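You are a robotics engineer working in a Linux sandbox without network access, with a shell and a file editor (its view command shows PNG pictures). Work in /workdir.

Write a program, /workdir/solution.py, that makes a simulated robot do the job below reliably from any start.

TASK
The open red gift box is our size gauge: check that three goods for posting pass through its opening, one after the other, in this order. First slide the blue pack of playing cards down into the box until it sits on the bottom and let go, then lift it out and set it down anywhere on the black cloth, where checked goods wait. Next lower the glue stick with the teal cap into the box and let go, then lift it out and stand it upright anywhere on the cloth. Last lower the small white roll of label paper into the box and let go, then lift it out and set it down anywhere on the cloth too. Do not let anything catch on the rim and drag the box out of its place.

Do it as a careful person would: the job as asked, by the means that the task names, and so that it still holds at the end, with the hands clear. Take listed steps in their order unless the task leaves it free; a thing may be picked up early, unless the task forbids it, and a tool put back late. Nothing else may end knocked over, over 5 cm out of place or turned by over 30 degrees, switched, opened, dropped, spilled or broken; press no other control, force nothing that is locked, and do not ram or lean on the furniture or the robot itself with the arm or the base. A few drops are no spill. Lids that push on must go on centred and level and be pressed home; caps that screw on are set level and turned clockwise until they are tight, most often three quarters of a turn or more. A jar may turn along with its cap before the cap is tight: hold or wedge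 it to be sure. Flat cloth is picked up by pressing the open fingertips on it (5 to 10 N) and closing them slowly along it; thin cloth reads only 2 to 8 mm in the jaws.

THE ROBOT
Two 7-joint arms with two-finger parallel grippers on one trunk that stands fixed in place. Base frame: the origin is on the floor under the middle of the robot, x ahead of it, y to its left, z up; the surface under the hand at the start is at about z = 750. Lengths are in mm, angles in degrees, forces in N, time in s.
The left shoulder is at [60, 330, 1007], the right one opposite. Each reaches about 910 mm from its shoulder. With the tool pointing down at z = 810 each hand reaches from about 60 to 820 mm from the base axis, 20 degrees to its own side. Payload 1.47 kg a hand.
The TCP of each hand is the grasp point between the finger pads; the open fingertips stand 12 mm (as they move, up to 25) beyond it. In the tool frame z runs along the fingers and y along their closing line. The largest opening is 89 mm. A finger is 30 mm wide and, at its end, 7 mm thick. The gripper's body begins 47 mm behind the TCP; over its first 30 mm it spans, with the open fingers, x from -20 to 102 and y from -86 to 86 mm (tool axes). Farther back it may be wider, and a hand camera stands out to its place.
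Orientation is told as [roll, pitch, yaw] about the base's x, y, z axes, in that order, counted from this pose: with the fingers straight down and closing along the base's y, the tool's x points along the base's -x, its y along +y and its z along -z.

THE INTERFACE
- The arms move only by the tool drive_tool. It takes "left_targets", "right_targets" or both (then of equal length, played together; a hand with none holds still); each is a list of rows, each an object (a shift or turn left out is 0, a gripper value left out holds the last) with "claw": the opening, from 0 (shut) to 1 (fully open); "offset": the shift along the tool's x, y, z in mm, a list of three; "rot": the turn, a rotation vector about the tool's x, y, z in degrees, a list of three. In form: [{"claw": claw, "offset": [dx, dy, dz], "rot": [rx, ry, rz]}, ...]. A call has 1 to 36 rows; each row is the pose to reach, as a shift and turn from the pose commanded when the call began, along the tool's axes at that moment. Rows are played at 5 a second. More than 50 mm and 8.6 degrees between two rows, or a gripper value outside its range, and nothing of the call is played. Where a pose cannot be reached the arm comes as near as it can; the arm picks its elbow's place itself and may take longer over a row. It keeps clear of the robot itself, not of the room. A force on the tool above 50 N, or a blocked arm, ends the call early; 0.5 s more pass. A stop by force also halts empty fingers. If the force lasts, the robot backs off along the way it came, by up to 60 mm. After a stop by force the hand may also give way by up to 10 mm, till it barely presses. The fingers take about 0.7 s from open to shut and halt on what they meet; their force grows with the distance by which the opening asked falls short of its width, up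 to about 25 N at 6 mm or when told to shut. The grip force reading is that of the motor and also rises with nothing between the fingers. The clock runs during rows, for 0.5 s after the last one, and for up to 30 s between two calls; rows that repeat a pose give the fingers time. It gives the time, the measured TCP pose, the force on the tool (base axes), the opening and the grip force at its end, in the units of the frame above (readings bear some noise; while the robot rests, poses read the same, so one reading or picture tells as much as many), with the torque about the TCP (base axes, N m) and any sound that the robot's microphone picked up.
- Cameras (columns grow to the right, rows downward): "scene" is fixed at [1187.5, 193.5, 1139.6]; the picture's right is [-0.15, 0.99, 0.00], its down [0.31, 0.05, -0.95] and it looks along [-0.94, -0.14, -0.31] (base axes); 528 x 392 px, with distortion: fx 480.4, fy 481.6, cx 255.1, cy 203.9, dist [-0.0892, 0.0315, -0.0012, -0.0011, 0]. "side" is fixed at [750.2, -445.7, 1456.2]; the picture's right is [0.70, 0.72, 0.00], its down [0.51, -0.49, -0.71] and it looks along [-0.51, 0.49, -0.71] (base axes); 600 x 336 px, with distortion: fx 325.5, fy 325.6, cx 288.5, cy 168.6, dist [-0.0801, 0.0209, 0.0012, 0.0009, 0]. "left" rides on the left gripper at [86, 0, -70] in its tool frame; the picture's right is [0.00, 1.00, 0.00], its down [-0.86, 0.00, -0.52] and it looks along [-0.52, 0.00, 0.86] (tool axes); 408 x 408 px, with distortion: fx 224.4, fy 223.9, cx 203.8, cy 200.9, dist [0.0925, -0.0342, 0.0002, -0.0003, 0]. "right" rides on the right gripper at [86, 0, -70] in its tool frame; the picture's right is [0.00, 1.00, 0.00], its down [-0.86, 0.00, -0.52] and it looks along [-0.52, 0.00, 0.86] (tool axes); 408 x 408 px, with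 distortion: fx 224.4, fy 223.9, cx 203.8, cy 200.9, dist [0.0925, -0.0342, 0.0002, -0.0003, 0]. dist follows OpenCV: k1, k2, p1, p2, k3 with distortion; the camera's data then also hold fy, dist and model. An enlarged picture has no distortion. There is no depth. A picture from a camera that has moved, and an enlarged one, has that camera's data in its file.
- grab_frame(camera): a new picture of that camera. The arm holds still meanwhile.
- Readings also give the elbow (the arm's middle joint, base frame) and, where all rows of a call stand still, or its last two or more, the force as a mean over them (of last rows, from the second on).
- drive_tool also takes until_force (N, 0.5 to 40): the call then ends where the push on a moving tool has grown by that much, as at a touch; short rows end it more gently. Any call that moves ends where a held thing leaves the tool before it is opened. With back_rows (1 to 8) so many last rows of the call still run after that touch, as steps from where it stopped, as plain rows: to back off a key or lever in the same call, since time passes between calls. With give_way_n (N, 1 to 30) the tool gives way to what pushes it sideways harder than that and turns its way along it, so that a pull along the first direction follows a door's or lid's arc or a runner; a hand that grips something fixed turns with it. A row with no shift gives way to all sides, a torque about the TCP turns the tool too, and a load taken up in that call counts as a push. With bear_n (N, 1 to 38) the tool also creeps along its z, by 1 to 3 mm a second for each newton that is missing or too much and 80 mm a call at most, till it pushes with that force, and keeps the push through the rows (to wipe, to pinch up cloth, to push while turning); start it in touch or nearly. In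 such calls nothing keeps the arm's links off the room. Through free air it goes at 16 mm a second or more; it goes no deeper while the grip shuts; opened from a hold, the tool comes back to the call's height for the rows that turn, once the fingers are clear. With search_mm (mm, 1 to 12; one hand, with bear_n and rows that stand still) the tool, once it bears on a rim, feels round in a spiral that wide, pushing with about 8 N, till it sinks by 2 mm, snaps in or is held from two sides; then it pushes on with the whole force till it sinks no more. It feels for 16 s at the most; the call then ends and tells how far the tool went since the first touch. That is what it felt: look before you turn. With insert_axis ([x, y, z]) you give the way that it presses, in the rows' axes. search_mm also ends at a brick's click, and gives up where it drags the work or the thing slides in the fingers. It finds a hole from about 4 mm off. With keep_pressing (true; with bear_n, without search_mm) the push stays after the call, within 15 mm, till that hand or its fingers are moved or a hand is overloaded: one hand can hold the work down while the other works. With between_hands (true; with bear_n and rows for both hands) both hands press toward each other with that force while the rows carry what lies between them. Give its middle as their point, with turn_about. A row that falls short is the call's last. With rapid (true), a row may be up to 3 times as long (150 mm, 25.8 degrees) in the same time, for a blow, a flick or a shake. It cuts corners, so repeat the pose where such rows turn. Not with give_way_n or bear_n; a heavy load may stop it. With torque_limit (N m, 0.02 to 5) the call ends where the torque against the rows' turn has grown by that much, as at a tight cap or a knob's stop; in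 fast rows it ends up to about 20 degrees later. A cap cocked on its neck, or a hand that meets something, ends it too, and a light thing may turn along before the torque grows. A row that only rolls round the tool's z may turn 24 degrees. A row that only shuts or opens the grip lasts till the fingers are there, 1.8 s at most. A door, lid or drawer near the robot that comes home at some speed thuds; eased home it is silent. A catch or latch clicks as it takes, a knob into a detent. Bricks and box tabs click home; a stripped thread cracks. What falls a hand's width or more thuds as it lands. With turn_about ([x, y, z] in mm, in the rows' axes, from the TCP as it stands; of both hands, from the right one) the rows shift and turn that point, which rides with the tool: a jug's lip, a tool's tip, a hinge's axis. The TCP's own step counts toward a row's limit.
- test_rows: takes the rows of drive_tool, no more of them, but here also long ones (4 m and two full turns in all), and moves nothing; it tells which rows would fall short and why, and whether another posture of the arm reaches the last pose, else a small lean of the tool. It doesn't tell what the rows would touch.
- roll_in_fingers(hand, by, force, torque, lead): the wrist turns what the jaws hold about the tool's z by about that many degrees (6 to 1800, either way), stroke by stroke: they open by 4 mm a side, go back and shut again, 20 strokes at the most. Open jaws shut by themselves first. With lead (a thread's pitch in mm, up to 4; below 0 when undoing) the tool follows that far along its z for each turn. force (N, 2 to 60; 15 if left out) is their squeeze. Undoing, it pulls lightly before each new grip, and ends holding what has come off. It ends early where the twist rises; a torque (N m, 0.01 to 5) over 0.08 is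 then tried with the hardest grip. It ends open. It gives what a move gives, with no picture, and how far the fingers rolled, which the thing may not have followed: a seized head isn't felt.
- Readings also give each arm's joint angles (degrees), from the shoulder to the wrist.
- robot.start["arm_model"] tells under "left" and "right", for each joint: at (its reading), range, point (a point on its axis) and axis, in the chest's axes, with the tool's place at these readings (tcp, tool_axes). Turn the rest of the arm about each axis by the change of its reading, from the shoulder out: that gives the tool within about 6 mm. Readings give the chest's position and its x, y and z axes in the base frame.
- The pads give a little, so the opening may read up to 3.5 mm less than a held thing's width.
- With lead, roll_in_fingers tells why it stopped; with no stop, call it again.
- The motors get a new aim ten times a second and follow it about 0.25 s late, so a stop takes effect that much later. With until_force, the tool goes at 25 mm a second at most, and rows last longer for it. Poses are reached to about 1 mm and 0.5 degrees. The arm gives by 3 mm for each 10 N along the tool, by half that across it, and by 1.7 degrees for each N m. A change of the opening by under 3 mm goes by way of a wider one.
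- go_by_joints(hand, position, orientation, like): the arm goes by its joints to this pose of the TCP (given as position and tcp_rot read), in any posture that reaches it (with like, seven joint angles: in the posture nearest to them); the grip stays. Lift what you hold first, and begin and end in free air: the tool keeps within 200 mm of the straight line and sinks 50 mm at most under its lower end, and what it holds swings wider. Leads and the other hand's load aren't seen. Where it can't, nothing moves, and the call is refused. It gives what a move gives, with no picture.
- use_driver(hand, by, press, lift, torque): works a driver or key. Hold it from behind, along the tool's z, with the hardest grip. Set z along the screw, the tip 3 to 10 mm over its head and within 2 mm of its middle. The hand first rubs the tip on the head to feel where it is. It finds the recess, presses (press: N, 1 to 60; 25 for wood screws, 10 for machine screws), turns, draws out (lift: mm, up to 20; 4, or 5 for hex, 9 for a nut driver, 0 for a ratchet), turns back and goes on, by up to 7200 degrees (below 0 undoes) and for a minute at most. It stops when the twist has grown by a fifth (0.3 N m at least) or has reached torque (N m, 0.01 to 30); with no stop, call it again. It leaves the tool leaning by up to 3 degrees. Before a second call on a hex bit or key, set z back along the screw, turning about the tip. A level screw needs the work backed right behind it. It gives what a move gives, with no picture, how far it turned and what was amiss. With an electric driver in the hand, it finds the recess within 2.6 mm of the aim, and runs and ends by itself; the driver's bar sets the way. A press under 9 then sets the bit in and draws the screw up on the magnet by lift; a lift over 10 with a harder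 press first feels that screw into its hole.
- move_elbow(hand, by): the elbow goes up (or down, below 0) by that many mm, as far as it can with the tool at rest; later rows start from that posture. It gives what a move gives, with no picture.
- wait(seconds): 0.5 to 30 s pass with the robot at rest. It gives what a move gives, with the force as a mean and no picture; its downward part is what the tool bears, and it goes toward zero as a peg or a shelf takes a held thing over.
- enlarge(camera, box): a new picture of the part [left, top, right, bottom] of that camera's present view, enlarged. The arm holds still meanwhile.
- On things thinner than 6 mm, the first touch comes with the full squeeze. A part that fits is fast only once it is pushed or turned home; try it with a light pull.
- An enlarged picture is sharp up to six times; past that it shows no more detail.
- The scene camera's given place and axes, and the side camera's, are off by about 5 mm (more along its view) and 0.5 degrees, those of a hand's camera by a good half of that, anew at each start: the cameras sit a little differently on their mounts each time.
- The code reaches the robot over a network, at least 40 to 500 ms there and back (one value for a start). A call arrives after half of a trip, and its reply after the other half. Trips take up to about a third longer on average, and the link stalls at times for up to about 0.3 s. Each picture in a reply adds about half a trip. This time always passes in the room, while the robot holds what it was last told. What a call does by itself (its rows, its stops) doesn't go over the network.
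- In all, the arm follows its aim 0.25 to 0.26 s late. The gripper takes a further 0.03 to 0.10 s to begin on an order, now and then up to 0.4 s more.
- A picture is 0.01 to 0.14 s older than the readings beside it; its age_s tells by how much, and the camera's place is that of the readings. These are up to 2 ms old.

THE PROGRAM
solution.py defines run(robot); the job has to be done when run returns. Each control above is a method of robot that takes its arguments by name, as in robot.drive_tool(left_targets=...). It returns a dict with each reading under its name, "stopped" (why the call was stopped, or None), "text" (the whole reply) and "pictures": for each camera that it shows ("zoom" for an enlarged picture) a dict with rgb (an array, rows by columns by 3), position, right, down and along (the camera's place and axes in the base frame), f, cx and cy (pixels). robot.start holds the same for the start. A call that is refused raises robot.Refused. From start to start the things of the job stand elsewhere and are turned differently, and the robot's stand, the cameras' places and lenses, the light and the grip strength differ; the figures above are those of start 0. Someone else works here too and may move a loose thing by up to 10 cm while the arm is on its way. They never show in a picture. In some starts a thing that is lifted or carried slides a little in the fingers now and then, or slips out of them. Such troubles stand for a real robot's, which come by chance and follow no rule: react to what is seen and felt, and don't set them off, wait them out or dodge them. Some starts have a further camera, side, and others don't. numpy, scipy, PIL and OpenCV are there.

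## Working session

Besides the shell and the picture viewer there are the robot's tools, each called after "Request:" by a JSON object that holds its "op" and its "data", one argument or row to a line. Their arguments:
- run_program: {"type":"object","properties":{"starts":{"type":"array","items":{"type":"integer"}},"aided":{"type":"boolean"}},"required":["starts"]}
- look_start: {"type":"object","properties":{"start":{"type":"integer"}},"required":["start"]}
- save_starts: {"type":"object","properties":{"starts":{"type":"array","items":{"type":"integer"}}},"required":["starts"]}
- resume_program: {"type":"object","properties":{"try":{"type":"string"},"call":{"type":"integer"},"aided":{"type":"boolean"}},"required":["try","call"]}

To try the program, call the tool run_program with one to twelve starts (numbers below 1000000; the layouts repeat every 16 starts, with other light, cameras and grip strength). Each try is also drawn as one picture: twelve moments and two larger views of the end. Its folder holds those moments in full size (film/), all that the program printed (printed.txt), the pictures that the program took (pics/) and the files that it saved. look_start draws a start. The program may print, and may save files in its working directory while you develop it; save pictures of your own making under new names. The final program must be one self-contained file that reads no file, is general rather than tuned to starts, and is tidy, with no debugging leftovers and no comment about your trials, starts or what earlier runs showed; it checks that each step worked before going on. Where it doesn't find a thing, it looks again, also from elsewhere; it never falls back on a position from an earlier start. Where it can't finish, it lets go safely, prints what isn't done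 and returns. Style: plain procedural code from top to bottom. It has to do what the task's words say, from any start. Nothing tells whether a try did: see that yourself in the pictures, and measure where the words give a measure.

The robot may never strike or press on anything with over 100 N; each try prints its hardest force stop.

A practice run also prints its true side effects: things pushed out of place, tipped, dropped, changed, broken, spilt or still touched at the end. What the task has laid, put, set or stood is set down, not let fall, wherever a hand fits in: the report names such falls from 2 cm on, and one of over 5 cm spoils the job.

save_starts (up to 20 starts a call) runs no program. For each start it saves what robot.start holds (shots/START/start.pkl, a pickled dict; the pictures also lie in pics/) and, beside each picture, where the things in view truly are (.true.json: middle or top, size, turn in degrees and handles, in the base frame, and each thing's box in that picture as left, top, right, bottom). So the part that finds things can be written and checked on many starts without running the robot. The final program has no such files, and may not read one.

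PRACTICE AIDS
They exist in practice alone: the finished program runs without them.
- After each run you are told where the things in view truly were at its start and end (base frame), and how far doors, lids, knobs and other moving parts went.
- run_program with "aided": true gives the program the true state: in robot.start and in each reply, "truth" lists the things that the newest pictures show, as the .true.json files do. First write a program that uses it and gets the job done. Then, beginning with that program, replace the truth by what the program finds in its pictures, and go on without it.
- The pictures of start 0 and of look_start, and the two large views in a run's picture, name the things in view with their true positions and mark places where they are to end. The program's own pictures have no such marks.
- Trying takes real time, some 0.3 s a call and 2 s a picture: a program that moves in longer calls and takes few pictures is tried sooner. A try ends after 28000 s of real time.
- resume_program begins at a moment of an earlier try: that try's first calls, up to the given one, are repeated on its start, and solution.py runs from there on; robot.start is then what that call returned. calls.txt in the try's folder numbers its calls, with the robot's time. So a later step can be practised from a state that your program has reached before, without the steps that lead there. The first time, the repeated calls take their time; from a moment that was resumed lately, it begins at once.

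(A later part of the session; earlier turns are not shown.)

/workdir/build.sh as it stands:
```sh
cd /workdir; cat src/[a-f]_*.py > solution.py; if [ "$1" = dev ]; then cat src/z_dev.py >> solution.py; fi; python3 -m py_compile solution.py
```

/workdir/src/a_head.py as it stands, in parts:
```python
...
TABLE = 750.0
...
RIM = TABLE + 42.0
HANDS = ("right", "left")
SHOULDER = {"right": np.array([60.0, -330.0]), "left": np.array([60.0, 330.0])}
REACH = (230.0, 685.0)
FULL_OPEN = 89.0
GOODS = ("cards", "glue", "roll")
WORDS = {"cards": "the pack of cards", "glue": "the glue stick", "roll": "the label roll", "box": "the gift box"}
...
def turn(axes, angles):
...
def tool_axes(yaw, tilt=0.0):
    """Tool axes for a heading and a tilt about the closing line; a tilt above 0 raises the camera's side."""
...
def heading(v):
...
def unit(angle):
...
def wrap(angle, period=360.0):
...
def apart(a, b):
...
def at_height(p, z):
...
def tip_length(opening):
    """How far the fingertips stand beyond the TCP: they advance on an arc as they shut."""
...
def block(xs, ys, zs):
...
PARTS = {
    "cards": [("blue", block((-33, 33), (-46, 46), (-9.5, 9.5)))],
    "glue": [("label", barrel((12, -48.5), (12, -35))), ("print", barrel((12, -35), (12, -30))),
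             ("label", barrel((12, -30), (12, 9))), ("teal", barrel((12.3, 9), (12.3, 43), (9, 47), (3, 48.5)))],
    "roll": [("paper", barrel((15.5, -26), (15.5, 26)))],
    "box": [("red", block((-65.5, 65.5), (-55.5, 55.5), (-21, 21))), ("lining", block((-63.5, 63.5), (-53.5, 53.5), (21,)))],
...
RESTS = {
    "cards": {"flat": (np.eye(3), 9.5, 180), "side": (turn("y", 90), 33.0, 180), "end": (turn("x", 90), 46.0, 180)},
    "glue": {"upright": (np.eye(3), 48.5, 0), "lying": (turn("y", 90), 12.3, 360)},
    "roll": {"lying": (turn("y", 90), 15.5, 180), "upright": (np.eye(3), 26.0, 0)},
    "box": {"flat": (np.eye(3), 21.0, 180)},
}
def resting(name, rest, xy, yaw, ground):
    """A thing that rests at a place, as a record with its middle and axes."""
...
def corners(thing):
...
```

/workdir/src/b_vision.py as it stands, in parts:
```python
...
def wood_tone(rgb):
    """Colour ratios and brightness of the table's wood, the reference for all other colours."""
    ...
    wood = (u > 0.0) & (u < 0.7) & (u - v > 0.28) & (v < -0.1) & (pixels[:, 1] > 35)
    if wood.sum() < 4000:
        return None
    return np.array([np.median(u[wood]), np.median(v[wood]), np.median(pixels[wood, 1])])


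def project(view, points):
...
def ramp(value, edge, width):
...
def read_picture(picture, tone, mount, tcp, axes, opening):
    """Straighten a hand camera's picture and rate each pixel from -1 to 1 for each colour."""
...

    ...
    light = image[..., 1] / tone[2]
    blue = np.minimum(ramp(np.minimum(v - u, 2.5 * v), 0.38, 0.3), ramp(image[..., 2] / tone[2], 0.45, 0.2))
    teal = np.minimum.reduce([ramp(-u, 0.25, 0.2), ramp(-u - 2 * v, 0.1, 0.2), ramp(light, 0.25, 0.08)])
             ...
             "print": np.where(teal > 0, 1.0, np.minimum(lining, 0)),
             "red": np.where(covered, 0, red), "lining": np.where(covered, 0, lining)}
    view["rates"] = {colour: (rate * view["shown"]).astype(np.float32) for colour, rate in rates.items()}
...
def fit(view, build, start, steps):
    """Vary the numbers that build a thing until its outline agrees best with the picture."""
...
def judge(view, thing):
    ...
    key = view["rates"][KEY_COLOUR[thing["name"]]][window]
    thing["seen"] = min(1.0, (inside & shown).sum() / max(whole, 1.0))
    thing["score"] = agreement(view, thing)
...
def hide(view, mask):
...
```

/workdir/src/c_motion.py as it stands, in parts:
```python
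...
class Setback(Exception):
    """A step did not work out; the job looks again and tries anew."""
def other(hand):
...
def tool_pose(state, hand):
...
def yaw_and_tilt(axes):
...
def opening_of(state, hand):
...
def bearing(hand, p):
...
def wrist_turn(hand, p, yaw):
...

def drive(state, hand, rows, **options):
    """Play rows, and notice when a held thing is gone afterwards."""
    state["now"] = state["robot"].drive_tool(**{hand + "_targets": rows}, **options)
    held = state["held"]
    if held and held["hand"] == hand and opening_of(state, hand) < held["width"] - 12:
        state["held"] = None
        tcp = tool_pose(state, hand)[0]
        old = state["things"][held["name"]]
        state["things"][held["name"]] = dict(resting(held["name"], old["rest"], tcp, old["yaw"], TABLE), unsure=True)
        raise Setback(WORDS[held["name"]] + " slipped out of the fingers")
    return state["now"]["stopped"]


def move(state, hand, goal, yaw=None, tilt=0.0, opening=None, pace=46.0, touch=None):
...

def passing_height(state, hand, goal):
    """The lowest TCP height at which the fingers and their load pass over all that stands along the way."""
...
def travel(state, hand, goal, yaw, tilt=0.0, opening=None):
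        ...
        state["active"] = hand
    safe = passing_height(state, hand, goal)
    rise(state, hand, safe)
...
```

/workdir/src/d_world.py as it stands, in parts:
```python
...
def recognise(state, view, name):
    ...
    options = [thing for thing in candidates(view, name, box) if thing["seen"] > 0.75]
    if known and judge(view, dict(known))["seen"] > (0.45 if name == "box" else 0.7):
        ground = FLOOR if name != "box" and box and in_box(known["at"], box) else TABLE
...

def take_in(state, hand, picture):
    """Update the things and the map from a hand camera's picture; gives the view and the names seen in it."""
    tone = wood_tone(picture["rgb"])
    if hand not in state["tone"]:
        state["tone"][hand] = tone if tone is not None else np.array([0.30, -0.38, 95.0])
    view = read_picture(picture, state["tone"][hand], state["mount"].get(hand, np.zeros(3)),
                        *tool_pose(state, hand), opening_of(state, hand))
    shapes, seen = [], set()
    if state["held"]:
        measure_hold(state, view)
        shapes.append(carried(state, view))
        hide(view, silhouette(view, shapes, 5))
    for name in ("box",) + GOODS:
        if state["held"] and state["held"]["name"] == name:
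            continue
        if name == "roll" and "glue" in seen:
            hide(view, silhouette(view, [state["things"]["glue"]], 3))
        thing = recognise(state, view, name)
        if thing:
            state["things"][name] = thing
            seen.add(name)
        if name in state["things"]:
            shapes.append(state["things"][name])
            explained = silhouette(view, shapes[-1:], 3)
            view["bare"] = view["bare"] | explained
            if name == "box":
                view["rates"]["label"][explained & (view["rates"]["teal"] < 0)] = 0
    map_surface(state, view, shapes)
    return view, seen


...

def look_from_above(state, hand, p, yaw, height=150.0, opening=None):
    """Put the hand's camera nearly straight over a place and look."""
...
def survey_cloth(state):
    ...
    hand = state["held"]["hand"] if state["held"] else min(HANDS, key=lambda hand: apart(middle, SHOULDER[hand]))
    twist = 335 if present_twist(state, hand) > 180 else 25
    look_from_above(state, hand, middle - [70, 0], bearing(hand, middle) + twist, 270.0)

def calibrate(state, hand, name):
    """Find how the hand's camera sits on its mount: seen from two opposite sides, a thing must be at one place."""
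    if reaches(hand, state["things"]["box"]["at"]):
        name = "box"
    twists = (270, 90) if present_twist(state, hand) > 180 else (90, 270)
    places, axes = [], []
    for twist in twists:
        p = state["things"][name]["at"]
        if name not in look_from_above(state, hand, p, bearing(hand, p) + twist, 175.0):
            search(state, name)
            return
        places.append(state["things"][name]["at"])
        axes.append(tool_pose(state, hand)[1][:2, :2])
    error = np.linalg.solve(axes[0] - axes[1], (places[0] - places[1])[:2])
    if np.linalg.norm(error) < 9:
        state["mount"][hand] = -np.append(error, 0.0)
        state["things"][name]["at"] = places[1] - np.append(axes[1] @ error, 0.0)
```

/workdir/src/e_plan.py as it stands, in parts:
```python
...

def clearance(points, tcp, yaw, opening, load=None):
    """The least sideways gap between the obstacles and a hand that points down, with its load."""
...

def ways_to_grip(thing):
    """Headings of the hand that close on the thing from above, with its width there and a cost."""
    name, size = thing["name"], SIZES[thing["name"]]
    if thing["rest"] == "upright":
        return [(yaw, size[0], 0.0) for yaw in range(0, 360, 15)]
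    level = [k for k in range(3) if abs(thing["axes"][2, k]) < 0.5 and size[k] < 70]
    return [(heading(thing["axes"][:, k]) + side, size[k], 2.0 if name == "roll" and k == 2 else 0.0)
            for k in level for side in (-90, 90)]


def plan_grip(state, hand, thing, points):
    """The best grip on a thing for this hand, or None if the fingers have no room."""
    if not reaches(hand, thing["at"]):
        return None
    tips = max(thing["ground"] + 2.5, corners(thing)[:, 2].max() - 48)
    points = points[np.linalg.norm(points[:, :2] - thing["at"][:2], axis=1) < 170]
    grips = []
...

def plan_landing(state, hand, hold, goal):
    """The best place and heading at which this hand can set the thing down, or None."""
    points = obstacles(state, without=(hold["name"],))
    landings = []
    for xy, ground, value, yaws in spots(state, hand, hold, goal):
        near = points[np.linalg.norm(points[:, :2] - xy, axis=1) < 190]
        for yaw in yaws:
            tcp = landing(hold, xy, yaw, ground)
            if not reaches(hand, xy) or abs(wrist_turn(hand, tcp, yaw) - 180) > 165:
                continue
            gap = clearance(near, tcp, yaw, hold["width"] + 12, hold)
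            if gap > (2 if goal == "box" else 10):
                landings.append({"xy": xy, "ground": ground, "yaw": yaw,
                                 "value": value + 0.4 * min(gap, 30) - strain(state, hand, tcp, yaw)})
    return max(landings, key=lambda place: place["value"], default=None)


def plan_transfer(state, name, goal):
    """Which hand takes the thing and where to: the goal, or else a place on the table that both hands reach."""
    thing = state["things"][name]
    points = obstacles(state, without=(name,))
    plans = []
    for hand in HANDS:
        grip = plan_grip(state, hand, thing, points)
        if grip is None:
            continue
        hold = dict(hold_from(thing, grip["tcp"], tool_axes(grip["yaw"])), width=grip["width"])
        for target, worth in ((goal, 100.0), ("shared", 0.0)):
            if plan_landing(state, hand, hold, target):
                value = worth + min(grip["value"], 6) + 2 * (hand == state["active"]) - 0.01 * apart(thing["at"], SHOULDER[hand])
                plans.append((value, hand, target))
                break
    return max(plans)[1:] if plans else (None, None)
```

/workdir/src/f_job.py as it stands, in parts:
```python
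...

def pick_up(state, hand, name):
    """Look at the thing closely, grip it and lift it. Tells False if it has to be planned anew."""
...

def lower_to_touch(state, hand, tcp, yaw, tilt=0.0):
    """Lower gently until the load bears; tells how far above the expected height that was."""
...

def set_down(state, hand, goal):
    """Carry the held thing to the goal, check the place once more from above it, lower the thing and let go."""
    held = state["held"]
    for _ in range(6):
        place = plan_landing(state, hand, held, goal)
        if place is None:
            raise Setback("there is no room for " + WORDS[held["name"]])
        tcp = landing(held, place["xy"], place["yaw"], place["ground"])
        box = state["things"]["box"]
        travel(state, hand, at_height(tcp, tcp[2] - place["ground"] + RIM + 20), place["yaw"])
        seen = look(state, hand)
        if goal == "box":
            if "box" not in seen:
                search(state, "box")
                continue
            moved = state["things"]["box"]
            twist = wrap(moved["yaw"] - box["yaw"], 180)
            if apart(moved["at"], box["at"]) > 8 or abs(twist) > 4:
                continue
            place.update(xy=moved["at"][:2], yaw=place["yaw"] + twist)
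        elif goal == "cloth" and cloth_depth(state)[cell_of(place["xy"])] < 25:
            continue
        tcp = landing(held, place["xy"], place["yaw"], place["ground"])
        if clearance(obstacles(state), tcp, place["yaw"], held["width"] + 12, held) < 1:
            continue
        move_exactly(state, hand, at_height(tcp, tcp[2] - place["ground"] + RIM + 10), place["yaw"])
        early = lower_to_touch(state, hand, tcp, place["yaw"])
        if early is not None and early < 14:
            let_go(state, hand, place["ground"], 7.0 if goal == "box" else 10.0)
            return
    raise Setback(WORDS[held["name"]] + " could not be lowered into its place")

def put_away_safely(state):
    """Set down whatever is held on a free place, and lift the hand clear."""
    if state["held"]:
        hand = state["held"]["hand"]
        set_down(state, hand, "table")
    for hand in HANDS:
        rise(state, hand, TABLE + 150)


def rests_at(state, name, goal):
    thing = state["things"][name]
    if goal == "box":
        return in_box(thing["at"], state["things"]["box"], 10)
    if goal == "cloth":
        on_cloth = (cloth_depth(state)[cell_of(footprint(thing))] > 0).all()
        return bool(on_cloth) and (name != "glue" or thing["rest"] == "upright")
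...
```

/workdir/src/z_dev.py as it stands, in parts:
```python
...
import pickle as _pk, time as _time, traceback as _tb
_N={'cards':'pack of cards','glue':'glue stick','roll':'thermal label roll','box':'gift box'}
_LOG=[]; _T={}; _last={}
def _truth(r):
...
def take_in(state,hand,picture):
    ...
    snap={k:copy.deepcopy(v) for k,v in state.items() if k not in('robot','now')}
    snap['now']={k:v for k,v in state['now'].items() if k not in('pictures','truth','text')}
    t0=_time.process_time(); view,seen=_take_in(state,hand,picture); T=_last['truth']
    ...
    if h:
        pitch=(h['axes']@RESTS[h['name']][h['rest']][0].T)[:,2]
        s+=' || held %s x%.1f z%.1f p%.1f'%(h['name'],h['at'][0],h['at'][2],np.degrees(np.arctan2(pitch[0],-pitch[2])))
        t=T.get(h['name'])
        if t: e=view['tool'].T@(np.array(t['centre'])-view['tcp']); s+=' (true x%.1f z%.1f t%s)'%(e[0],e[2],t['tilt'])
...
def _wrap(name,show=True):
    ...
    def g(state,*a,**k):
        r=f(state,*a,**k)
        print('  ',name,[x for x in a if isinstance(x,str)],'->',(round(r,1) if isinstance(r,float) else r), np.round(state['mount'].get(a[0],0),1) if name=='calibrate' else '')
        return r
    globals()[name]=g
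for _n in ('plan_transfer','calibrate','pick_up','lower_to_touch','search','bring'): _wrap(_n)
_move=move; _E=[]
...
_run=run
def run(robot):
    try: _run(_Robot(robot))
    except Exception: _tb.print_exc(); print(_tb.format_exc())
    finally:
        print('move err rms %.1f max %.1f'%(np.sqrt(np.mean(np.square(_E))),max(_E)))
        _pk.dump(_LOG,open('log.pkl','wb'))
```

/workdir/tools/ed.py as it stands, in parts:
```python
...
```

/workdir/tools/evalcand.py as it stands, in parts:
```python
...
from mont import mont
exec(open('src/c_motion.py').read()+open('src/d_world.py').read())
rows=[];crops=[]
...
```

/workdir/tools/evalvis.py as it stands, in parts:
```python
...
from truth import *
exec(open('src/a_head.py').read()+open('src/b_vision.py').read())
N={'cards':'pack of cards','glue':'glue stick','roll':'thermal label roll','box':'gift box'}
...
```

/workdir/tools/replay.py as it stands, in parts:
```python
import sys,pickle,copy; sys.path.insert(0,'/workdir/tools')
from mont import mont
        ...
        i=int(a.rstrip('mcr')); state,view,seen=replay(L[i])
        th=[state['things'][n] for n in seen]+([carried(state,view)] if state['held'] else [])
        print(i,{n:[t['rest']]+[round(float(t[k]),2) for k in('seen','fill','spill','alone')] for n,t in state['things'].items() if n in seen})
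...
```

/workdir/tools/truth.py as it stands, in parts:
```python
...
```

```bash
cd /workdir; cp -r src /tmp/src_v1; cat > /tmp/e.py <<'E'
import sys; sys.path.insert(0,'/workdir/tools')
from ed import *
# ---- vision
sub('b_vision','blue = np.minimum(ramp(np.minimum(v - u, 2.5 * v), 0.38, 0.3), ramp(image[..., 2] / tone[2], 0.45, 0.2))',
    'blue = np.minimum(ramp(np.minimum(v - u, 1.6 * v), 0.30, 0.16), ramp(image[..., 2] / tone[2], 0.22, 0.08))')
sub('b_vision','"red": np.where(covered, 0, red), "lining": np.where(covered, 0, lining)}',
    '"red": np.where(covered, 0, red), "lining": np.where(covered | view["dark"], 0, lining)}')
sub('b_vision','''    thing["seen"] = min(''','''    thing["ray"] = thing["at"] - view["at"]
    thing["seen"] = min(''')
# ---- motion
func('c_motion','drive','''
def drive(state, hand, rows, **options):
    """Play rows, and notice when a held thing is gone afterwards."""
    state["now"] = state["robot"].drive_tool(**{hand + "_targets": rows}, **options)
    held, stopped = state["held"], state["now"]["stopped"]
    if held and held["hand"] == hand and opening_of(state, hand) < held["width"] - 12:
        state["held"] = None
        tcp, axes = tool_pose(state, hand)
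        fallen = resting(held["name"], held["rest"], tcp, heading(axes @ held["axes"][:, 1]) - 90, TABLE)
        state["things"][held["name"]] = dict(fallen, unsure=True)
        raise Setback(WORDS[held["name"]] + " slipped out of the fingers")
    return stopped
''')
func('c_motion','passing_height','''
def passing_height(state, hand, goal, tilt):
    """The lowest TCP height at which the hand and its load pass over all that stands along the way."""
    here, axes = tool_pose(state, hand)
    way = np.array([arc(hand, here, goal, share)[:2] for share in np.linspace(0, 1, 25)])
    tilts = np.linspace(yaw_and_tilt(axes)[1], tilt, 7)
    points = obstacles(state)
    near = np.linalg.norm(points[:, None, :2] - way, axis=2).min(axis=1) < (85 if np.abs(tilts).max() < 15 else 200)
    top = max([RIM if state["held"] else TABLE + 97] + points[near, 2].tolist())
    return top + 20 + max(part[4] for each in tilts for part in hand_parts(25.0, each, state["held"]))
''')
sub('c_motion','safe = passing_height(state, hand, goal)','safe = passing_height(state, hand, goal, tilt)')
func('c_motion','reaches','''
def reaches(hand, p, yaw=None, tilt=0.0):
    """Whether the arm works well at this place and, if a heading is given, with the hand turned so."""
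    if not (REACH[0] <= apart(p, SHOULDER[hand]) <= REACH[1] and apart(p, SHOULDER[other(hand)]) > 260 and p[0] > 170):
        return False
    if yaw is None:
        return True
    wrist = at_height(p, 0) - 270 * tool_axes(yaw, tilt)[:, 2]
    return abs(wrist_turn(hand, wrist, yaw) - 180) < 165 - abs(tilt) / 2 and reaches(hand, wrist)
''')
# ---- world
sub('d_world','> (0.45 if name == "box" else 0.7)','> (0.3 if name == "box" else 0.7)')
func('d_world','take_in','''
def take_in(state, hand, picture):
    """Update the things and the map from a hand camera's picture; gives the view and the names seen in it."""
    if hand not in state["tone"]:
        state["tone"][hand] = wood_tone(picture["rgb"])
    view = read_picture(picture, state["tone"][hand], state["mount"].get(hand, np.zeros(3)),
                        *tool_pose(state, hand), opening_of(state, hand))
    things, held = state["things"], state["held"]
    shapes, seen = [], set()
    if "box" in things:
        view["rates"]["label"][silhouette(view, [things["box"]], 3) & (view["rates"]["teal"] < 0)] = 0
    if held:
        measure_hold(held, view)
        shapes.append(carried(held, view))
        hide(view, silhouette(view, shapes, 5))
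    for name in ("box",) + GOODS:
        if held and held["name"] == name:
            continue
        if name == "roll" and "glue" in seen:
            hide(view, silhouette(view, [things["glue"]], 3))
        thing = recognise(state, view, name)
        if thing:
            things[name] = thing
            seen.add(name)
        if name in things:
            shapes.append(things[name])
            view["bare"] = view["bare"] | silhouette(view, [things[name]], 3)
    map_surface(state, view, shapes)
    return view, seen
''')
sub('b_vision','''    if wood.sum() < 4000:
        return None
''','''    if wood.sum() < 4000:
        return np.array([0.30, -0.38, 95.0])
''')
func('d_world','carried','''
def carried(held, view):
    """The held thing as it stands in the room."""
    return dict(held, at=view["tcp"] + view["tool"] @ held["at"], axes=view["tool"] @ held["axes"])
''')
func('d_world','measure_hold','''
def measure_hold(held, view):
    """Follow how the held thing has slid or swung between the fingers; small differences are the camera's own."""
    def build(x):
        swing = turn("y", np.clip(x[3], -45, 45))
        pads = np.array([0, 0, tip_length(held["width"]) - 12])
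        at = pads + swing @ (held["at"] - pads) + np.clip(x[:3], [-15, -3, -15], [15, 3, 30])
        return carried(dict(held, at=at, axes=swing @ held["axes"]), view)

    if held["name"] == "roll":
        return
    thing = max((fit(view, build, [0, 0, 0, swing], [4, 2, 4, 5]) for swing in (0, -15, 15)), key=lambda t: t["score"])
    at, axes = view["tool"].T @ (thing["at"] - view["tcp"]) * [1, 0, 1], view["tool"].T @ thing["axes"]
    swung = np.degrees(Rotation.from_matrix(axes @ held["axes"].T).magnitude())
    held["measured"] = at, axes, thing["fill"]
    if thing["fill"] > 0.6 and (swung > 4 or np.any(np.abs(at - held["at"]) > [3, 1, 5])):
        held.update(at=at, axes=axes)
''')
func('d_world','look_from_above','''
def look_from_above(state, hand, p, yaw, height=150.0, opening=None, slant=0.0):
    """Put the hand's camera nearly straight over a place, or slant mm short of that, and look."""
    spot = at_height(p, TABLE + height) + (35 + 0.13 * height - slant) * unit(yaw)
    limit = REACH[1] + 10 - max(0.0, height - 150) * 0.3
    radius = np.clip(apart(spot, SHOULDER[hand]), REACH[0], limit)
    spot = at_height(SHOULDER[hand], spot[2]) + radius * unit(bearing(hand, spot))
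    twist = np.clip(wrist_turn(hand, p, yaw) + bearing(hand, p) - bearing(hand, spot), 20, 340)
    travel(state, hand, spot, bearing(hand, spot) + twist, opening=opening)
    return look(state, hand)
''')
sub('d_world','twist = 335 if present_twist(state, hand) > 180 else 25','twist = 310 if present_twist(state, hand) > 180 else 50')
func('d_world','calibrate','''
def calibrate(state, hand, name):
    """Find how the hand's camera sits on its mount: seen from three sides, a thing must be at one place."""
    if reaches(hand, state["things"]["box"]["at"]):
        name = "box"
    first, second = (270, 90) if present_twist(state, hand) > 180 else (90, 270)
    terms, places = [np.c_[np.zeros((3, 2)), 0.15 * np.eye(3)]], [np.zeros(3)]
    for twist, slant in ((first, 0), (second, 0), (second, 130)):
        p = state["things"][name]["at"]
        if name not in look_from_above(state, hand, p, bearing(hand, p) + twist, 165.0, FULL_OPEN, slant):
            search(state, name)
            return
        ray = state["things"][name]["ray"]
        terms.append(np.c_[np.eye(2), np.c_[-np.eye(2), ray[:2] / ray[2]] @ tool_pose(state, hand)[1]])
        places.append(state["things"][name]["at"][:2])
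    terms, places = np.vstack(terms), np.concatenate(places)
    solution = np.linalg.lstsq(terms, places, rcond=None)[0]
    if np.linalg.norm(solution[2:]) < 11 and np.abs(terms @ solution - places).max() < 3:
        state["mount"][hand] = solution[2:]
        state["things"][name]["at"][:2] = solution[:2]
''')
# ---- plan
func('e_plan','clearance','''
def hand_parts(opening, tilt, load=None):
    """Blocks round the fingers, the rest of the hand and its load: x from, x to, y from, y to, depth below the TCP."""
    tip, inner = tip_length(opening), opening / 2
    blocks = [block((-15, 15), (inner, inner + 8.5), (tip - 24, tip)),
              block((-15, 15), (inner, inner + 14.5), (tip - 43, tip - 24)),
              block((-18, 18), (0, inner + 32), (-47, tip - 43)),
              block((-22, 22), (0, 86), (-77, -47)),
              block((0, 102), (0, 45), (-95, -47)),
              block((-45, 45), (0, 62), (-130, -77)),
              block((-48, 48), (0, 50), (-220, -130))]
    if load:
        blocks.append(corners(load))
    level = [points @ tool_axes(0, tilt).T @ tool_axes(0) for points in blocks]
    return [(p[:, 0].min(), p[:, 0].max(), p[:, 1].min(), p[:, 1].max(), p[:, 2].max()) for p in level]


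def clearance(points, tcp, yaw, tilt, opening, load=None):
    """The least sideways gap between the obstacles and the hand, with its load, as it comes down to a pose."""
    parts = hand_parts(opening, tilt, load)
    if max(part[4] for part in parts[2:7]) > tcp[2] - TABLE - 14:
        return -100.0
    local = (points - tcp) @ tool_axes(yaw)
    gap = 100.0
    for x0, x1, y0, y1, depth in parts:
        x, y, _ = local[local[:, 2] < depth + 2].T
        dx, dy = np.maximum(x0 - x, x - x1), np.maximum(y0 - np.abs(y), np.abs(y) - y1)
        distances = np.hypot(np.maximum(dx, 0), np.maximum(dy, 0)) + np.minimum(np.maximum(dx, dy), 0)
        gap = min(gap, distances.min(initial=gap))
    return gap
''')
func('e_plan','ways_to_grip','''
def ways_to_grip(thing):
    """Heading, tilt and shift from the middle for each way of closing on the thing, with its width there and a cost."""
    name, size = thing["name"], SIZES[thing["name"]]
    if thing["rest"] == "upright":
        return [(yaw, 0.0, 0.0, size[0], 0.0) for yaw in range(0, 360, 15)]
    ways = []
    for k in range(3):
        if abs(thing["axes"][2, k]) < 0.2 and size[k] < 70:
            by_ends = name == "roll" and k == 2
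            step = 4.5 if by_ends else 0.13 * max(size)
            for yaw in heading(thing["axes"][:, k]) + np.array([-90, 90]):
                for tilt in (0.0, -25.0, 55.0) if name == "glue" else (0.0,):
                    ways += [(yaw, tilt, n * step, size[k], 2.0 * by_ends + 2.0 * abs(n)) for n in (0, -1, 1, -2, 2)]
    return ways
''')
func('e_plan','plan_grip','''
def plan_grips(state, hand, thing):
    """The grips on a thing for which this hand has room."""
    points = obstacles(state, without=(thing["name"],))
    points = points[np.linalg.norm(points[:, :2] - thing["at"][:2], axis=1) < 260]
    tips = max(thing["ground"] + 2.5, corners(thing)[:, 2].max() - 48)
    grips = []
    for yaw, tilt, shift, width, cost in ways_to_grip(thing):
        # The middle of the pads' ends goes to the chosen point of the thing.
        ends = at_height(thing["at"] + shift * unit(yaw), tips + 15 * abs(np.sin(np.radians(tilt))))
        tcp = ends - tip_length(width) * tool_axes(yaw, tilt)[:, 2]
        if not reaches(hand, tcp, yaw, tilt):
            continue
        options = []
        for play in (12.0, 8.0, 5.5, 3.5):
            opening = min(FULL_OPEN, width + 2 * play)
            gap = clearance(points, tcp, yaw, tilt, opening)
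            if gap > 2:
                options.append((min(gap, play) + 0.1 * min(gap, 25), opening))
        if options:
            value, opening = max(options)
            grips.append({"hand": hand, "tcp": tcp, "yaw": yaw, "tilt": tilt, "width": width, "opening": opening,
                          "value": value - cost - strain(state, hand, tcp, yaw)})
    return grips
''')
func('e_plan','landing','''
def levelling_tilt(hold):
    """The tilt of the hand that brings the held thing level for its way of resting."""
    up = hold["axes"] @ RESTS[hold["name"]][hold["rest"]][0][2]
    return float(np.degrees(np.arctan2(up[0], -up[2])))


def landing(hold, xy, yaw, ground):
    """The TCP at which the held thing, levelled, has its middle over xy and just touches the ground."""
    tilt = levelling_tilt(hold)
    parts = hand_parts(hold["width"], tilt, hold)
    return at_height(np.asarray(xy)[:2] - (tool_axes(yaw, tilt) @ hold["at"])[:2], ground + max(parts[0][4], parts[-1][4]))
''')
func('e_plan','plan_landing','''
def plan_landing(state, hand, hold, goal):
    """The best place and heading at which this hand can set the thing down, or None."""
    points, tilt = obstacles(state, without=(hold["name"],)), levelling_tilt(hold)
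    if not -45 < tilt < 72:
        return None
    landings = []
    for xy, ground, value, yaws in spots(state, hand, hold, goal):
        near = points[np.linalg.norm(points[:, :2] - xy, axis=1) < 280]
        for yaw in yaws:
            tcp = landing(hold, xy, yaw, ground)
            gap = clearance(near, tcp, yaw, tilt, hold["width"] + 12, hold) if reaches(hand, tcp, yaw, tilt) else 0
            if gap > (2 if goal == "box" else 10):
                landings.append({"xy": xy, "ground": ground, "yaw": yaw,
                                 "value": value + 0.4 * min(gap, 30) - strain(state, hand, tcp, yaw)})
    return max(landings, key=lambda place: place["value"], default=None)
''')
func('e_plan','plan_transfer','''
def plan_transfer(state, name, goal):
    """The grip to take the thing with and where to: the goal, or else a free place from which it can go on."""
    thing = state["things"][name]
    grips = [grip for hand in HANDS for grip in plan_grips(state, hand, thing)]
    grips.sort(key=lambda grip: 0.01 * apart(thing["at"], SHOULDER[grip["hand"]]) - grip["value"]
               - 2 * (grip["hand"] == state["active"]))
    rest = "upright" if name == "glue" else thing["rest"]
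    steps = [(goal, rest), ("shared", rest)]
    if rest != thing["rest"]:
        steps += [("table", rest), ("table", thing["rest"])]
    for target, rest in steps:
        tried = set()
        for grip in grips:
            hold = dict(hold_from(thing, grip["tcp"], tool_axes(grip["yaw"], grip["tilt"])), width=grip["width"], rest=rest)
            kind = (grip["hand"], grip["width"], round(levelling_tilt(hold) / 10), round(hold["at"][0] / 8))
            if kind not in tried and plan_landing(state, grip["hand"], hold, target):
                return dict(grip, target=target, rest=rest)
            tried.add(kind)
    return None
''')
# ---- job
func('f_job','pick_up','''
def pick_up(state, name, grip):
    """Check from above that the thing is still there, then come down round it and shut the fingers."""
    hand, yaw, tilt, thing = grip["hand"], grip["yaw"], grip["tilt"], state["things"][name]
    travel(state, hand, at_height(grip["tcp"] if tilt == 0 else thing["at"], TABLE + 150), yaw, opening=grip["opening"])
    if name not in look(state, hand) or differs(state["things"][name], thing, 7, 6):
        raise Setback(WORDS[name] + " is not where it was a moment ago")
    if clearance(obstacles(state, without=(name,)), grip["tcp"], yaw, tilt, grip["opening"]) < 0:
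        raise Setback("something is in the fingers' way")
    top = max(corners(thing)[:, 2].max(), RIM if apart(thing["at"], state["things"]["box"]["at"]) < 160 else TABLE)
    if tilt:
        travel(state, hand, at_height(grip["tcp"], TABLE + 150), yaw, tilt)
    move_exactly(state, hand, at_height(grip["tcp"], top + 12 + hand_parts(grip["opening"], tilt)[0][4]), yaw, tilt)
    if move(state, hand, grip["tcp"], yaw, tilt, pace=5.0, touch=4.0):
        if tool_pose(state, hand)[0][2] > grip["tcp"][2] + 4:
            raise Setback("the fingers met something above " + WORDS[name])

    set_fingers(state, hand, 0.0)
    width = opening_of(state, hand)
    if abs(width - grip["width"]) > 4.5:
        set_fingers(state, hand, grip["opening"])
        raise Setback("the fingers closed to %.0f mm on %s" % (width, WORDS[name]))
    hold = hold_from(thing, tool_pose(state, hand)[0], tool_axes(yaw, tilt))
    state["held"] = dict(hold, at=hold["at"] * [1, 0, 1], hand=hand, width=width, rest=grip["rest"])
''')
sub('f_job','def pick_up(','''def differs(a, b, shift, twist):
    period = RESTS[a["name"]][a["rest"]][2]
    turned = period and abs(wrap(a["yaw"] - b["yaw"], period)) > twist
    return a["rest"] != b["rest"] or turned or apart(a["at"], b["at"]) > shift


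def pick_up(''')
sub('f_job','def lower_to_touch(state, hand, tcp, yaw, tilt=0.0):','def lower_to_touch(state, hand, tcp, yaw, tilt):')
func('f_job','set_down','''
def set_down(state, hand, goal):
    """Carry the held thing to the goal, check the place and the hold from above it, lower the thing and let go."""
    held = state["held"]
    for _ in range(6):
        place = plan_landing(state, hand, held, goal)
        if place is None:
            raise Setback("there is no room for " + WORDS[held["name"]])
        xy, yaw, ground, box = place["xy"], place["yaw"], place["ground"], state["things"]["box"]
        tilt = levelling_tilt(held)
        travel(state, hand, landing(held, xy, yaw, RIM + 20), yaw, tilt)
        seen = look(state, hand)
        if goal == "box":
            if "box" not in seen:
                search(state, "box")
            if "box" not in seen or differs(state["things"]["box"], box, 8, 4):
                continue
            xy, yaw = state["things"]["box"]["at"][:2], yaw + wrap(state["things"]["box"]["yaw"] - box["yaw"], 180)
        elif goal == "cloth" and cloth_depth(state)[cell_of(xy)] < 25:
            continue
        tcp = landing(held, xy, yaw, ground)
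        if abs(levelling_tilt(held) - tilt) > 1 or clearance(obstacles(state), tcp, yaw, tilt, held["width"] + 12, held) < 1:
            continue
        move_exactly(state, hand, landing(held, xy, yaw, RIM + 10 if goal == "box" else ground + 30), yaw, tilt)
        early = lower_to_touch(state, hand, tcp, yaw, tilt)
        if early is not None and early < 14:
            let_go(state, hand, ground, 7.0 if goal == "box" else 10.0)
            return
    raise Setback(WORDS[held["name"]] + " could not be lowered into its place")
''')
func('f_job','put_away_safely','''
def put_away_safely(state):
    """Set down whatever is held, on a free place or else right where it is, and lift the hands clear."""
    if state["held"]:
        hand = state["held"]["hand"]
        try:
            set_down(state, hand, "table")
        except Setback:
            if state["held"]:
                here, axes = tool_pose(state, hand)
                move(state, hand, at_height(here, TABLE), *yaw_and_tilt(axes), pace=4.0, touch=3.0)
                let_go(state, hand, TABLE)
    for hand in HANDS:
        rise(state, hand, TABLE + 150)
''')
func('f_job','bring','''
def transfer(state, name, goal):
    """One try at moving a thing towards the goal. Tells whether it was set down there and is seen to rest there."""
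    things = state["things"]
    for needed in ("box", name):
        if things[needed].get("unsure"):
            search(state, needed)
    plan = plan_transfer(state, name, goal)
    hand = plan["hand"] if plan else min(HANDS, key=lambda hand: apart(things[name]["at"], SHOULDER[hand]))
    if hand not in state["mount"]:
        calibrate(state, hand, name)
        return False

    before = things[name]
    yaw = plan["yaw"] if plan else bearing(hand, before["at"]) + 180
    if name not in look_from_above(state, hand, before["at"], yaw, opening=plan["opening"] if plan else FULL_OPEN):
        search(state, name)
        return False
    plan = plan_transfer(state, name, goal)
    if differs(things[name], before, 20, 20) or (plan and plan["hand"] != hand):
        return False
    if plan is None:
        raise Setback("no hand can take " + WORDS[name])

    pick_up(state, name, plan)
    state["trodden"].append(before["at"][:2])
    set_down(state, hand, plan["target"])
    if name not in look_from_above(state, hand, things[name]["at"], yaw_and_tilt(tool_pose(state, hand)[1])[0]):
        search(state, name)
    return plan["target"] == goal and rests_at(state, name, goal)


def bring(state, name, goal):
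    """Bring a thing to the box or the cloth, through whatever setbacks."""
    for _ in range(16):
        try:
            put_away_safely(state)
            if transfer(state, name, goal):
                return
        except Setback as setback:
            print("Setback:", setback)
    raise Setback(WORDS[name] + " could not be brought to the " + goal)
''')
func('f_job','run','''
def run(robot):
    state = {"robot": robot, "now": robot.start, "things": {}, "held": None, "active": None, "mount": {}, "tone": {},
             "map": np.full(GRID.shape[:2], UNSEEN, np.uint8), "trodden": []}
    steps = [(name, goal) for name in GOODS for goal in ("box", "cloth")]
    try:
        for hand in HANDS:
            take_in(state, hand, robot.start["pictures"][hand])
        survey_cloth(state)
        for name in ("box",) + GOODS:
            if name not in state["things"]:
                search(state, name)
            state["trodden"].append(state["things"][name]["at"][:2])
        while steps:
            bring(state, *steps[0])
            steps.pop(0)
    except (Setback, robot.Refused) as trouble:
        print("Giving up:", trouble)
    put_away_safely(state)
    for hand in HANDS:
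        rise(state, hand, TABLE + 220)
    for name, goal in steps:
        print("Not done: bringing", WORDS[name], "to the", goal)
    if not steps:
        print("All three goods have passed through the box and wait on the cloth.")
''')
# ---- dev
s=open('/workdir/src/z_dev.py').read()
s=s.replace("_LOG=[];","_F=open('dev.txt','w'); _print=print\ndef print(*a):\n    _print(*a,file=_F); _F.flush()\n    if str(a[0]).startswith(('Not done','All three','Giving','Trace')): _print(*a)\n_LOG=[];")
s=s.replace("""        pitch=(h['axes']@RESTS[h['name']][h['rest']][0].T)[:,2]
        s+=' || held %s x%.1f z%.1f p%.1f'%(h['name'],h['at'][0],h['at'][2],np.degrees(np.arctan2(pitch[0],-pitch[2])))
""","""        s+=' || held %s x%.1f z%.1f p%.1f'%(h['name'],h['at'][0],h['at'][2],levelling_tilt(h))
        if 'measured' in h: m=h['measured']; s+=' [fit x%.1f z%.1f p%.1f f%.2f]'%(m[0][0],m[0][2],levelling_tilt(dict(h,axes=m[1])),m[2])
""")
s=s.replace("""        print('  ',name,[x for x in a if isinstance(x,str)],'->',(round(r,1) if isinstance(r,float) else r),""","""        if name=='plan_transfer':
            q=r and '%s %s/%s yaw%.0f tilt%.0f open%.0f v%.1f'%tuple(r[z] for z in('hand','target','rest','yaw','tilt','opening','value'))
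            if q!=_last.get('plan'): print('   plan',*a,'->',q)
            _last['plan']=q; return r
        print('  ',name,*[x for x in a if isinstance(x,str)],'->',(round(r,1) if isinstance(r,float) else r),""")
s=s.replace("except Exception: _tb.print_exc(); print(_tb.format_exc())","except Exception: print(_tb.format_exc())")
s=s.replace("'calibrate','pick_up','lower_to_touch','search','bring'","'calibrate','lower_to_touch','search','bring'")
open('/workdir/src/z_dev.py','w').write(s)
s=open('/workdir/tools/replay.py').read().replace("carried(state,view)","carried(state['held'],view)")
open('/workdir/tools/replay.py','w').write(s)
E
python3 /tmp/e.py; sh build.sh dev
cat > tools/evalstart.py <<'E'
import sys; sys.path.insert(0,'/workdir/tools')
from replay import *
from truth import truth,start
from multiprocessing import Pool
N={'cards':'pack of cards','glue':'glue stick','roll':'thermal label roll','box':'gift box'}
def one(s):
    st=start(s); T=truth(s)
    state={"robot":None,"now":st,"things":{},"held":None,"active":None,"mount":{},"tone":{},"map":np.full(GRID.shape[:2],UNSEEN,np.uint8),"trodden":[]}
    o='%d'%s
    for hand in HANDS:
        view,seen=take_in(state,hand,st['pictures'][hand]); o+=' '+hand[0].upper()
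        for n in sorted(seen):
            c=state['things'][n]; o+=' %s%s:%.0f(%.2f)'%(n,'' if c['rest']==list(RESTS[n])[0] else '/'+c['rest'],apart(c['at'],T[N[n]]['centre']),c['fill'])
    state['things']={n:resting(n,list(RESTS[n])[0],T[N[n]]['centre'],T[N[n]]['yaw'],TABLE) for n in N}
    o+=' || '+' '.join('%s:%s'%(n,[round(max([g['value'] for g in plan_grips(state,h,state['things'][n])],default=-99)) for h in HANDS]) for n in GOODS)
    return o.replace(', ',',')
with Pool(8) as p: print('\n'.join(p.map(one,range(16))))
E
nproc; python3 tools/evalstart.py
```

```text
2
0 R box:3(0.86) cards:4(0.83) glue:3(0.83) L box:6(0.87) cards:5(0.83) roll:6(1.00) || cards:[14,14] glue:[14,14] roll:[-99,14]
1 R cards:3(0.91) L box:1(0.87) cards:3(0.87) roll:1(1.00) || cards:[11,11] glue:[13,13] roll:[-99,14]
2 R box:6(0.85) cards:5(0.88) glue:4(0.90) L box:6(0.88) roll:5(1.00) || cards:[14,14] glue:[14,-99] roll:[-99,14]
3 R box:3(0.88) cards:3(0.96) glue:1(0.91) L box:2(0.88) || cards:[14,14] glue:[14,14] roll:[-99,14]
4 R cards:4(0.87) L box:3(0.89) cards:4(0.96) || cards:[14,14] glue:[11,-99] roll:[14,14]
5 R glue:2(0.73) L box:3(0.89) roll:3(1.00) || cards:[12,12] glue:[14,14] roll:[-99,14]
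6 R box:3(0.85) cards:2(0.93) glue:2(0.82) L box:2(0.89) cards:3(0.88) || cards:[14,14] glue:[14,14] roll:[-99,-99]
7 R cards:3(0.91) glue:2(0.86) L roll:6(1.00) || cards:[14,14] glue:[14,-99] roll:[11,11]
8 R cards:1(0.93) glue:3(0.79) L box:3(0.85) glue:5(0.91) roll:4(0.98) || cards:[14,-99] glue:[14,14] roll:[14,13]
9 R cards:4(0.91) glue:7(0.89) L box:3(0.86) roll:3(0.94) || cards:[14,14] glue:[14,-99] roll:[-99,13]
10 R cards:1(0.92) glue:3(0.81) L box:2(0.86) roll:5(0.99) || cards:[14,9] glue:[14,14] roll:[-99,14]
11 R cards:5(0.94) L box:4(0.88) roll:2(1.00) || cards:[14,14] glue:[14,-99] roll:[-99,14]
12 R cards:2(0.97) glue:1(0.90) L box:3(0.90) || cards:[14,14] glue:[14,-99] roll:[-99,14]
13 R box:8(0.88) cards:8(0.82) glue:6(0.71) L box:3(0.85) cards:5(0.83) roll:3(0.99) || cards:[14,14] glue:[14,14] roll:[-99,14]
14 R box:6(0.86) cards:5(0.85) glue:8(0.90) L box:2(0.86) cards:1(0.86) || cards:[14,14] glue:[14,-99] roll:[-99,14]
15 R box:3(0.86) cards:2(0.99) glue:5(0.81) L box:2(0.89) glue:7(0.97) roll:3(1.00) || cards:[14,14] glue:[14,14] roll:[-99,14]
```

```bash
cd /workdir; cat > /tmp/t.py <<'E'
import sys; sys.path.insert(0,'/workdir/tools')
from replay import *
from truth import truth
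N={'cards':'pack of cards','glue':'glue stick','roll':'thermal label roll','box':'gift box'}
for s in range(16):
    T=truth(s); print(s,' '.join('%s %s/%.0f r%.0f'%(n[0],[int(x) for x in T[N[n]]['centre'][:2]],T[N[n]]['yaw'],min(apart(T[N[n]]['centre'],SHOULDER[h]) for h in HANDS)) for n in N))
L=load('005_start0')
for i in (7,8,13,17,21):
    l=L[i]; l['state']['mount']['right']=np.array([4.2,.4,-2.2]); h0=l['state']['held']
    t=l['truth'][h0['name']]; 
    if i in(8,13): l['state']['held']=copy.deepcopy(L[7]['state']['held'])
    state,view,seen=replay(l); h=state['held']; m=h['measured']
    print(i,seen,np.round(h0['at'],1),np.round(m[0],1),round(levelling_tilt(dict(h,axes=m[1])),1),round(m[2],2),'true',np.round(view['tool'].T@(np.array(t['centre'])-view['tcp']),1),t['tilt'])
E
python3 /tmp/t.py
```

```text
0 c [464, -29]/-4 r504 g [325, -118]/27 r339 r [357, 321]/-59 r297 b [444, 118]/100 r439
1 c [382, -39]/54 r434 g [296, -52]/-104 r365 r [357, 442]/122 r317 b [308, 127]/-155 r320
2 c [406, -133]/105 r398 g [459, -382]/-49 r402 r [541, 271]/-33 r485 b [449, 61]/-166 r473
3 c [386, -247]/-136 r336 g [354, -152]/124 r344 r [407, 441]/-99 r364 b [412, 39]/10 r457
4 c [400, 2]/-107 r472 g [378, -498]/27 r360 r [289, 136]/-66 r300 b [459, 142]/71 r441
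5 c [246, 16]/-77 r365 g [322, -80]/-70 r362 r [297, 313]/48 r238 b [387, 194]/168 r354
6 c [411, -112]/115 r413 g [394, -229]/79 r349 r [353, 410]/-95 r304 b [463, 74]/171 r477
7 c [455, -193]/55 r418 g [320, -336]/-106 r260 r [337, 174]/-10 r318 b [313, 60]/30 r370
8 c [457, -300]/-59 r398 g [301, -91]/11 r339 r [380, 159]/-32 r363 b [491, 147]/93 r468
9 c [389, -237]/69 r342 g [581, -340]/156 r521 r [507, 430]/-6 r458 b [538, 305]/-12 r479
10 c [453, -255]/35 r400 g [349, -211]/53 r313 r [456, 431]/103 r409 b [409, 71]/-64 r435
11 c [322, -67]/-159 r371 g [289, -391]/40 r237 r [488, 445]/8 r443 b [462, 162]/-85 r436
12 c [352, -163]/-38 r336 g [397, -391]/16 r342 r [345, 508]/-42 r336 b [353, 115]/59 r363
13 c [462, -88]/-83 r469 g [343, -168]/87 r326 r [451, 253]/-128 r399 b [387, 50]/22 r430
14 c [457, -67]/167 r476 g [485, -401]/98 r431 r [446, 505]/170 r424 b [498, 77]/76 r506
15 c [268, -70]/-21 r333 g [445, -18]/-75 r496 r [351, 500]/107 r337 b [445, 218]/166 r401
7 {'box'} [ 0.7 -0.  13. ] [-0.2 -0.  13.9] -0.9 1.0 true [ 1.5 -0.3 12.7] 1
8 {'box'} [-1.2 -0.  16.6] [ 0.8 -0.  13.6] -0.2 1.0 true [ 1.2 -0.6 12.7] 0
13 {'box'} [ 0.2 -0.  16.8] [-0.1 -0.  13.9] -0.2 0.99 true [ 1.3 -0.  12.5] 1
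17 set() [-0.4  0.  12.8] [ 1.6  0.  13.4] -1.0 1.0 true [ 1.6 -0.5 13. ] 0
21 {'box'} [-0.2 -0.  25.2] [-2.1  0.  22.4] 11.4 0.96 true [ 1.1 -0.4 25. ] 0
```

```bash
cd /workdir; cat > /tmp/t.py <<'E'
import sys; sys.path.insert(0,'/workdir/tools')
from replay import *
L=load('005_start0'); hand='right'
ims=[]
for i in (21,23):
    l=L[i]; state=copy.deepcopy(l['state'])
    view = read_picture(l['pic'], state['tone'][hand], np.array([4.2,0.4,-2.2]), *tool_pose(state, hand), opening_of(state, hand))
    t=l['truth']['glue']; print(t)
    th=resting('glue','upright',t['centre'],0,t['centre'][2]-48.5)
    px=project(view,corners(th)); lo=(px.min(0)-22).astype(int); hi=(px.max(0)+22).astype(int)
    k=600/(hi-lo).max()
    for im in (undist(l['pic']),overlay(view)):
        im=cv2.resize(im[lo[1]:hi[1],lo[0]:hi[0]],None,fx=k,fy=k,interpolation=cv2.INTER_CUBIC)
        for _,p in PARTS['glue']:
            q=project(view,p@th['axes'].T+th['at'])
            cv2.polylines(im,[cv2.convexHull(np.round((q-lo+.5)*k-.5).astype(np.int32))],True,(0,255,255),1)
        ims.append(im)
mont(ims,'/workdir/out/a.png',4,600)
E
python3 /tmp/t.py
```

```text
{'name': 'glue stick', 'centre': [445.0, 119.0, 859.0], 'size': [25.0, 24.0, 97.0], 'yaw': 66.0, 'tilt': 0, 'foot_top_z': [811.0, 908.0]}
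{'name': 'glue stick', 'centre': [412.0, -96.0, 798.0], 'size': [25.0, 24.0, 97.0], 'yaw': 70.0, 'tilt': 1, 'foot_top_z': [750.0, 847.0]}
```

View /workdir/out/a.png

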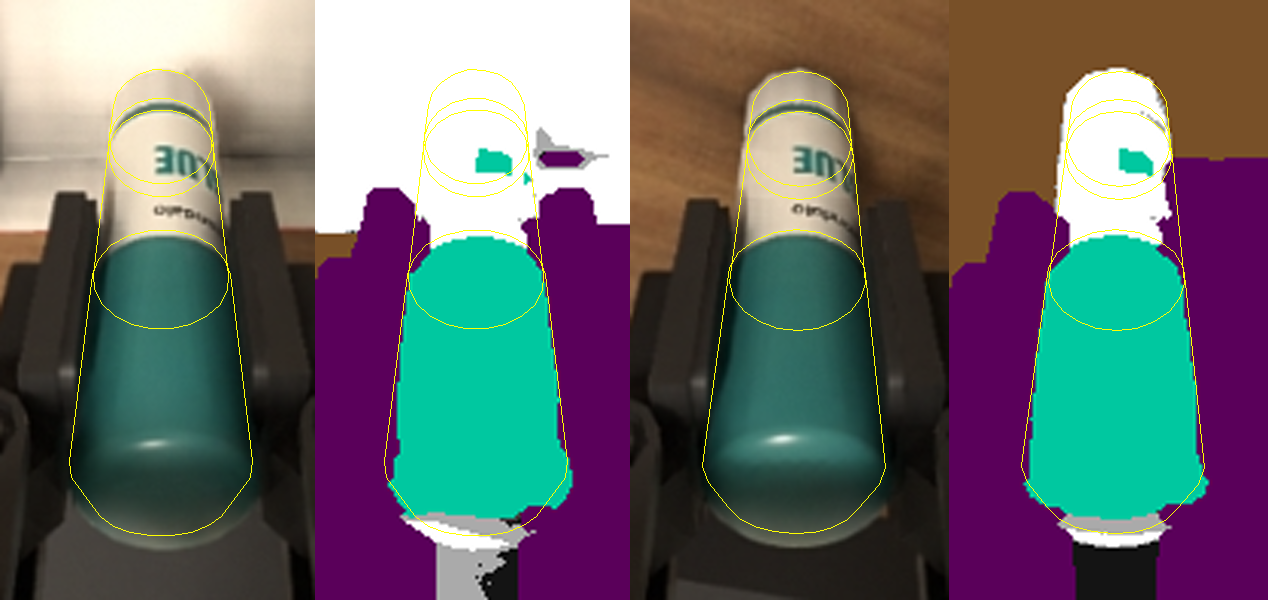

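```bash
cd /workdir; python3 - <<'E'
import sys; sys.path.insert(0,'/workdir/tools')
from ed import *
sub('d_world','''    if thing["fill"] > 0.6 and (swung''','''    if held["name"] == "cards" and thing["fill"] > 0.6 and (swung''')
E
sh build.sh dev
```

```text
(no output)
```

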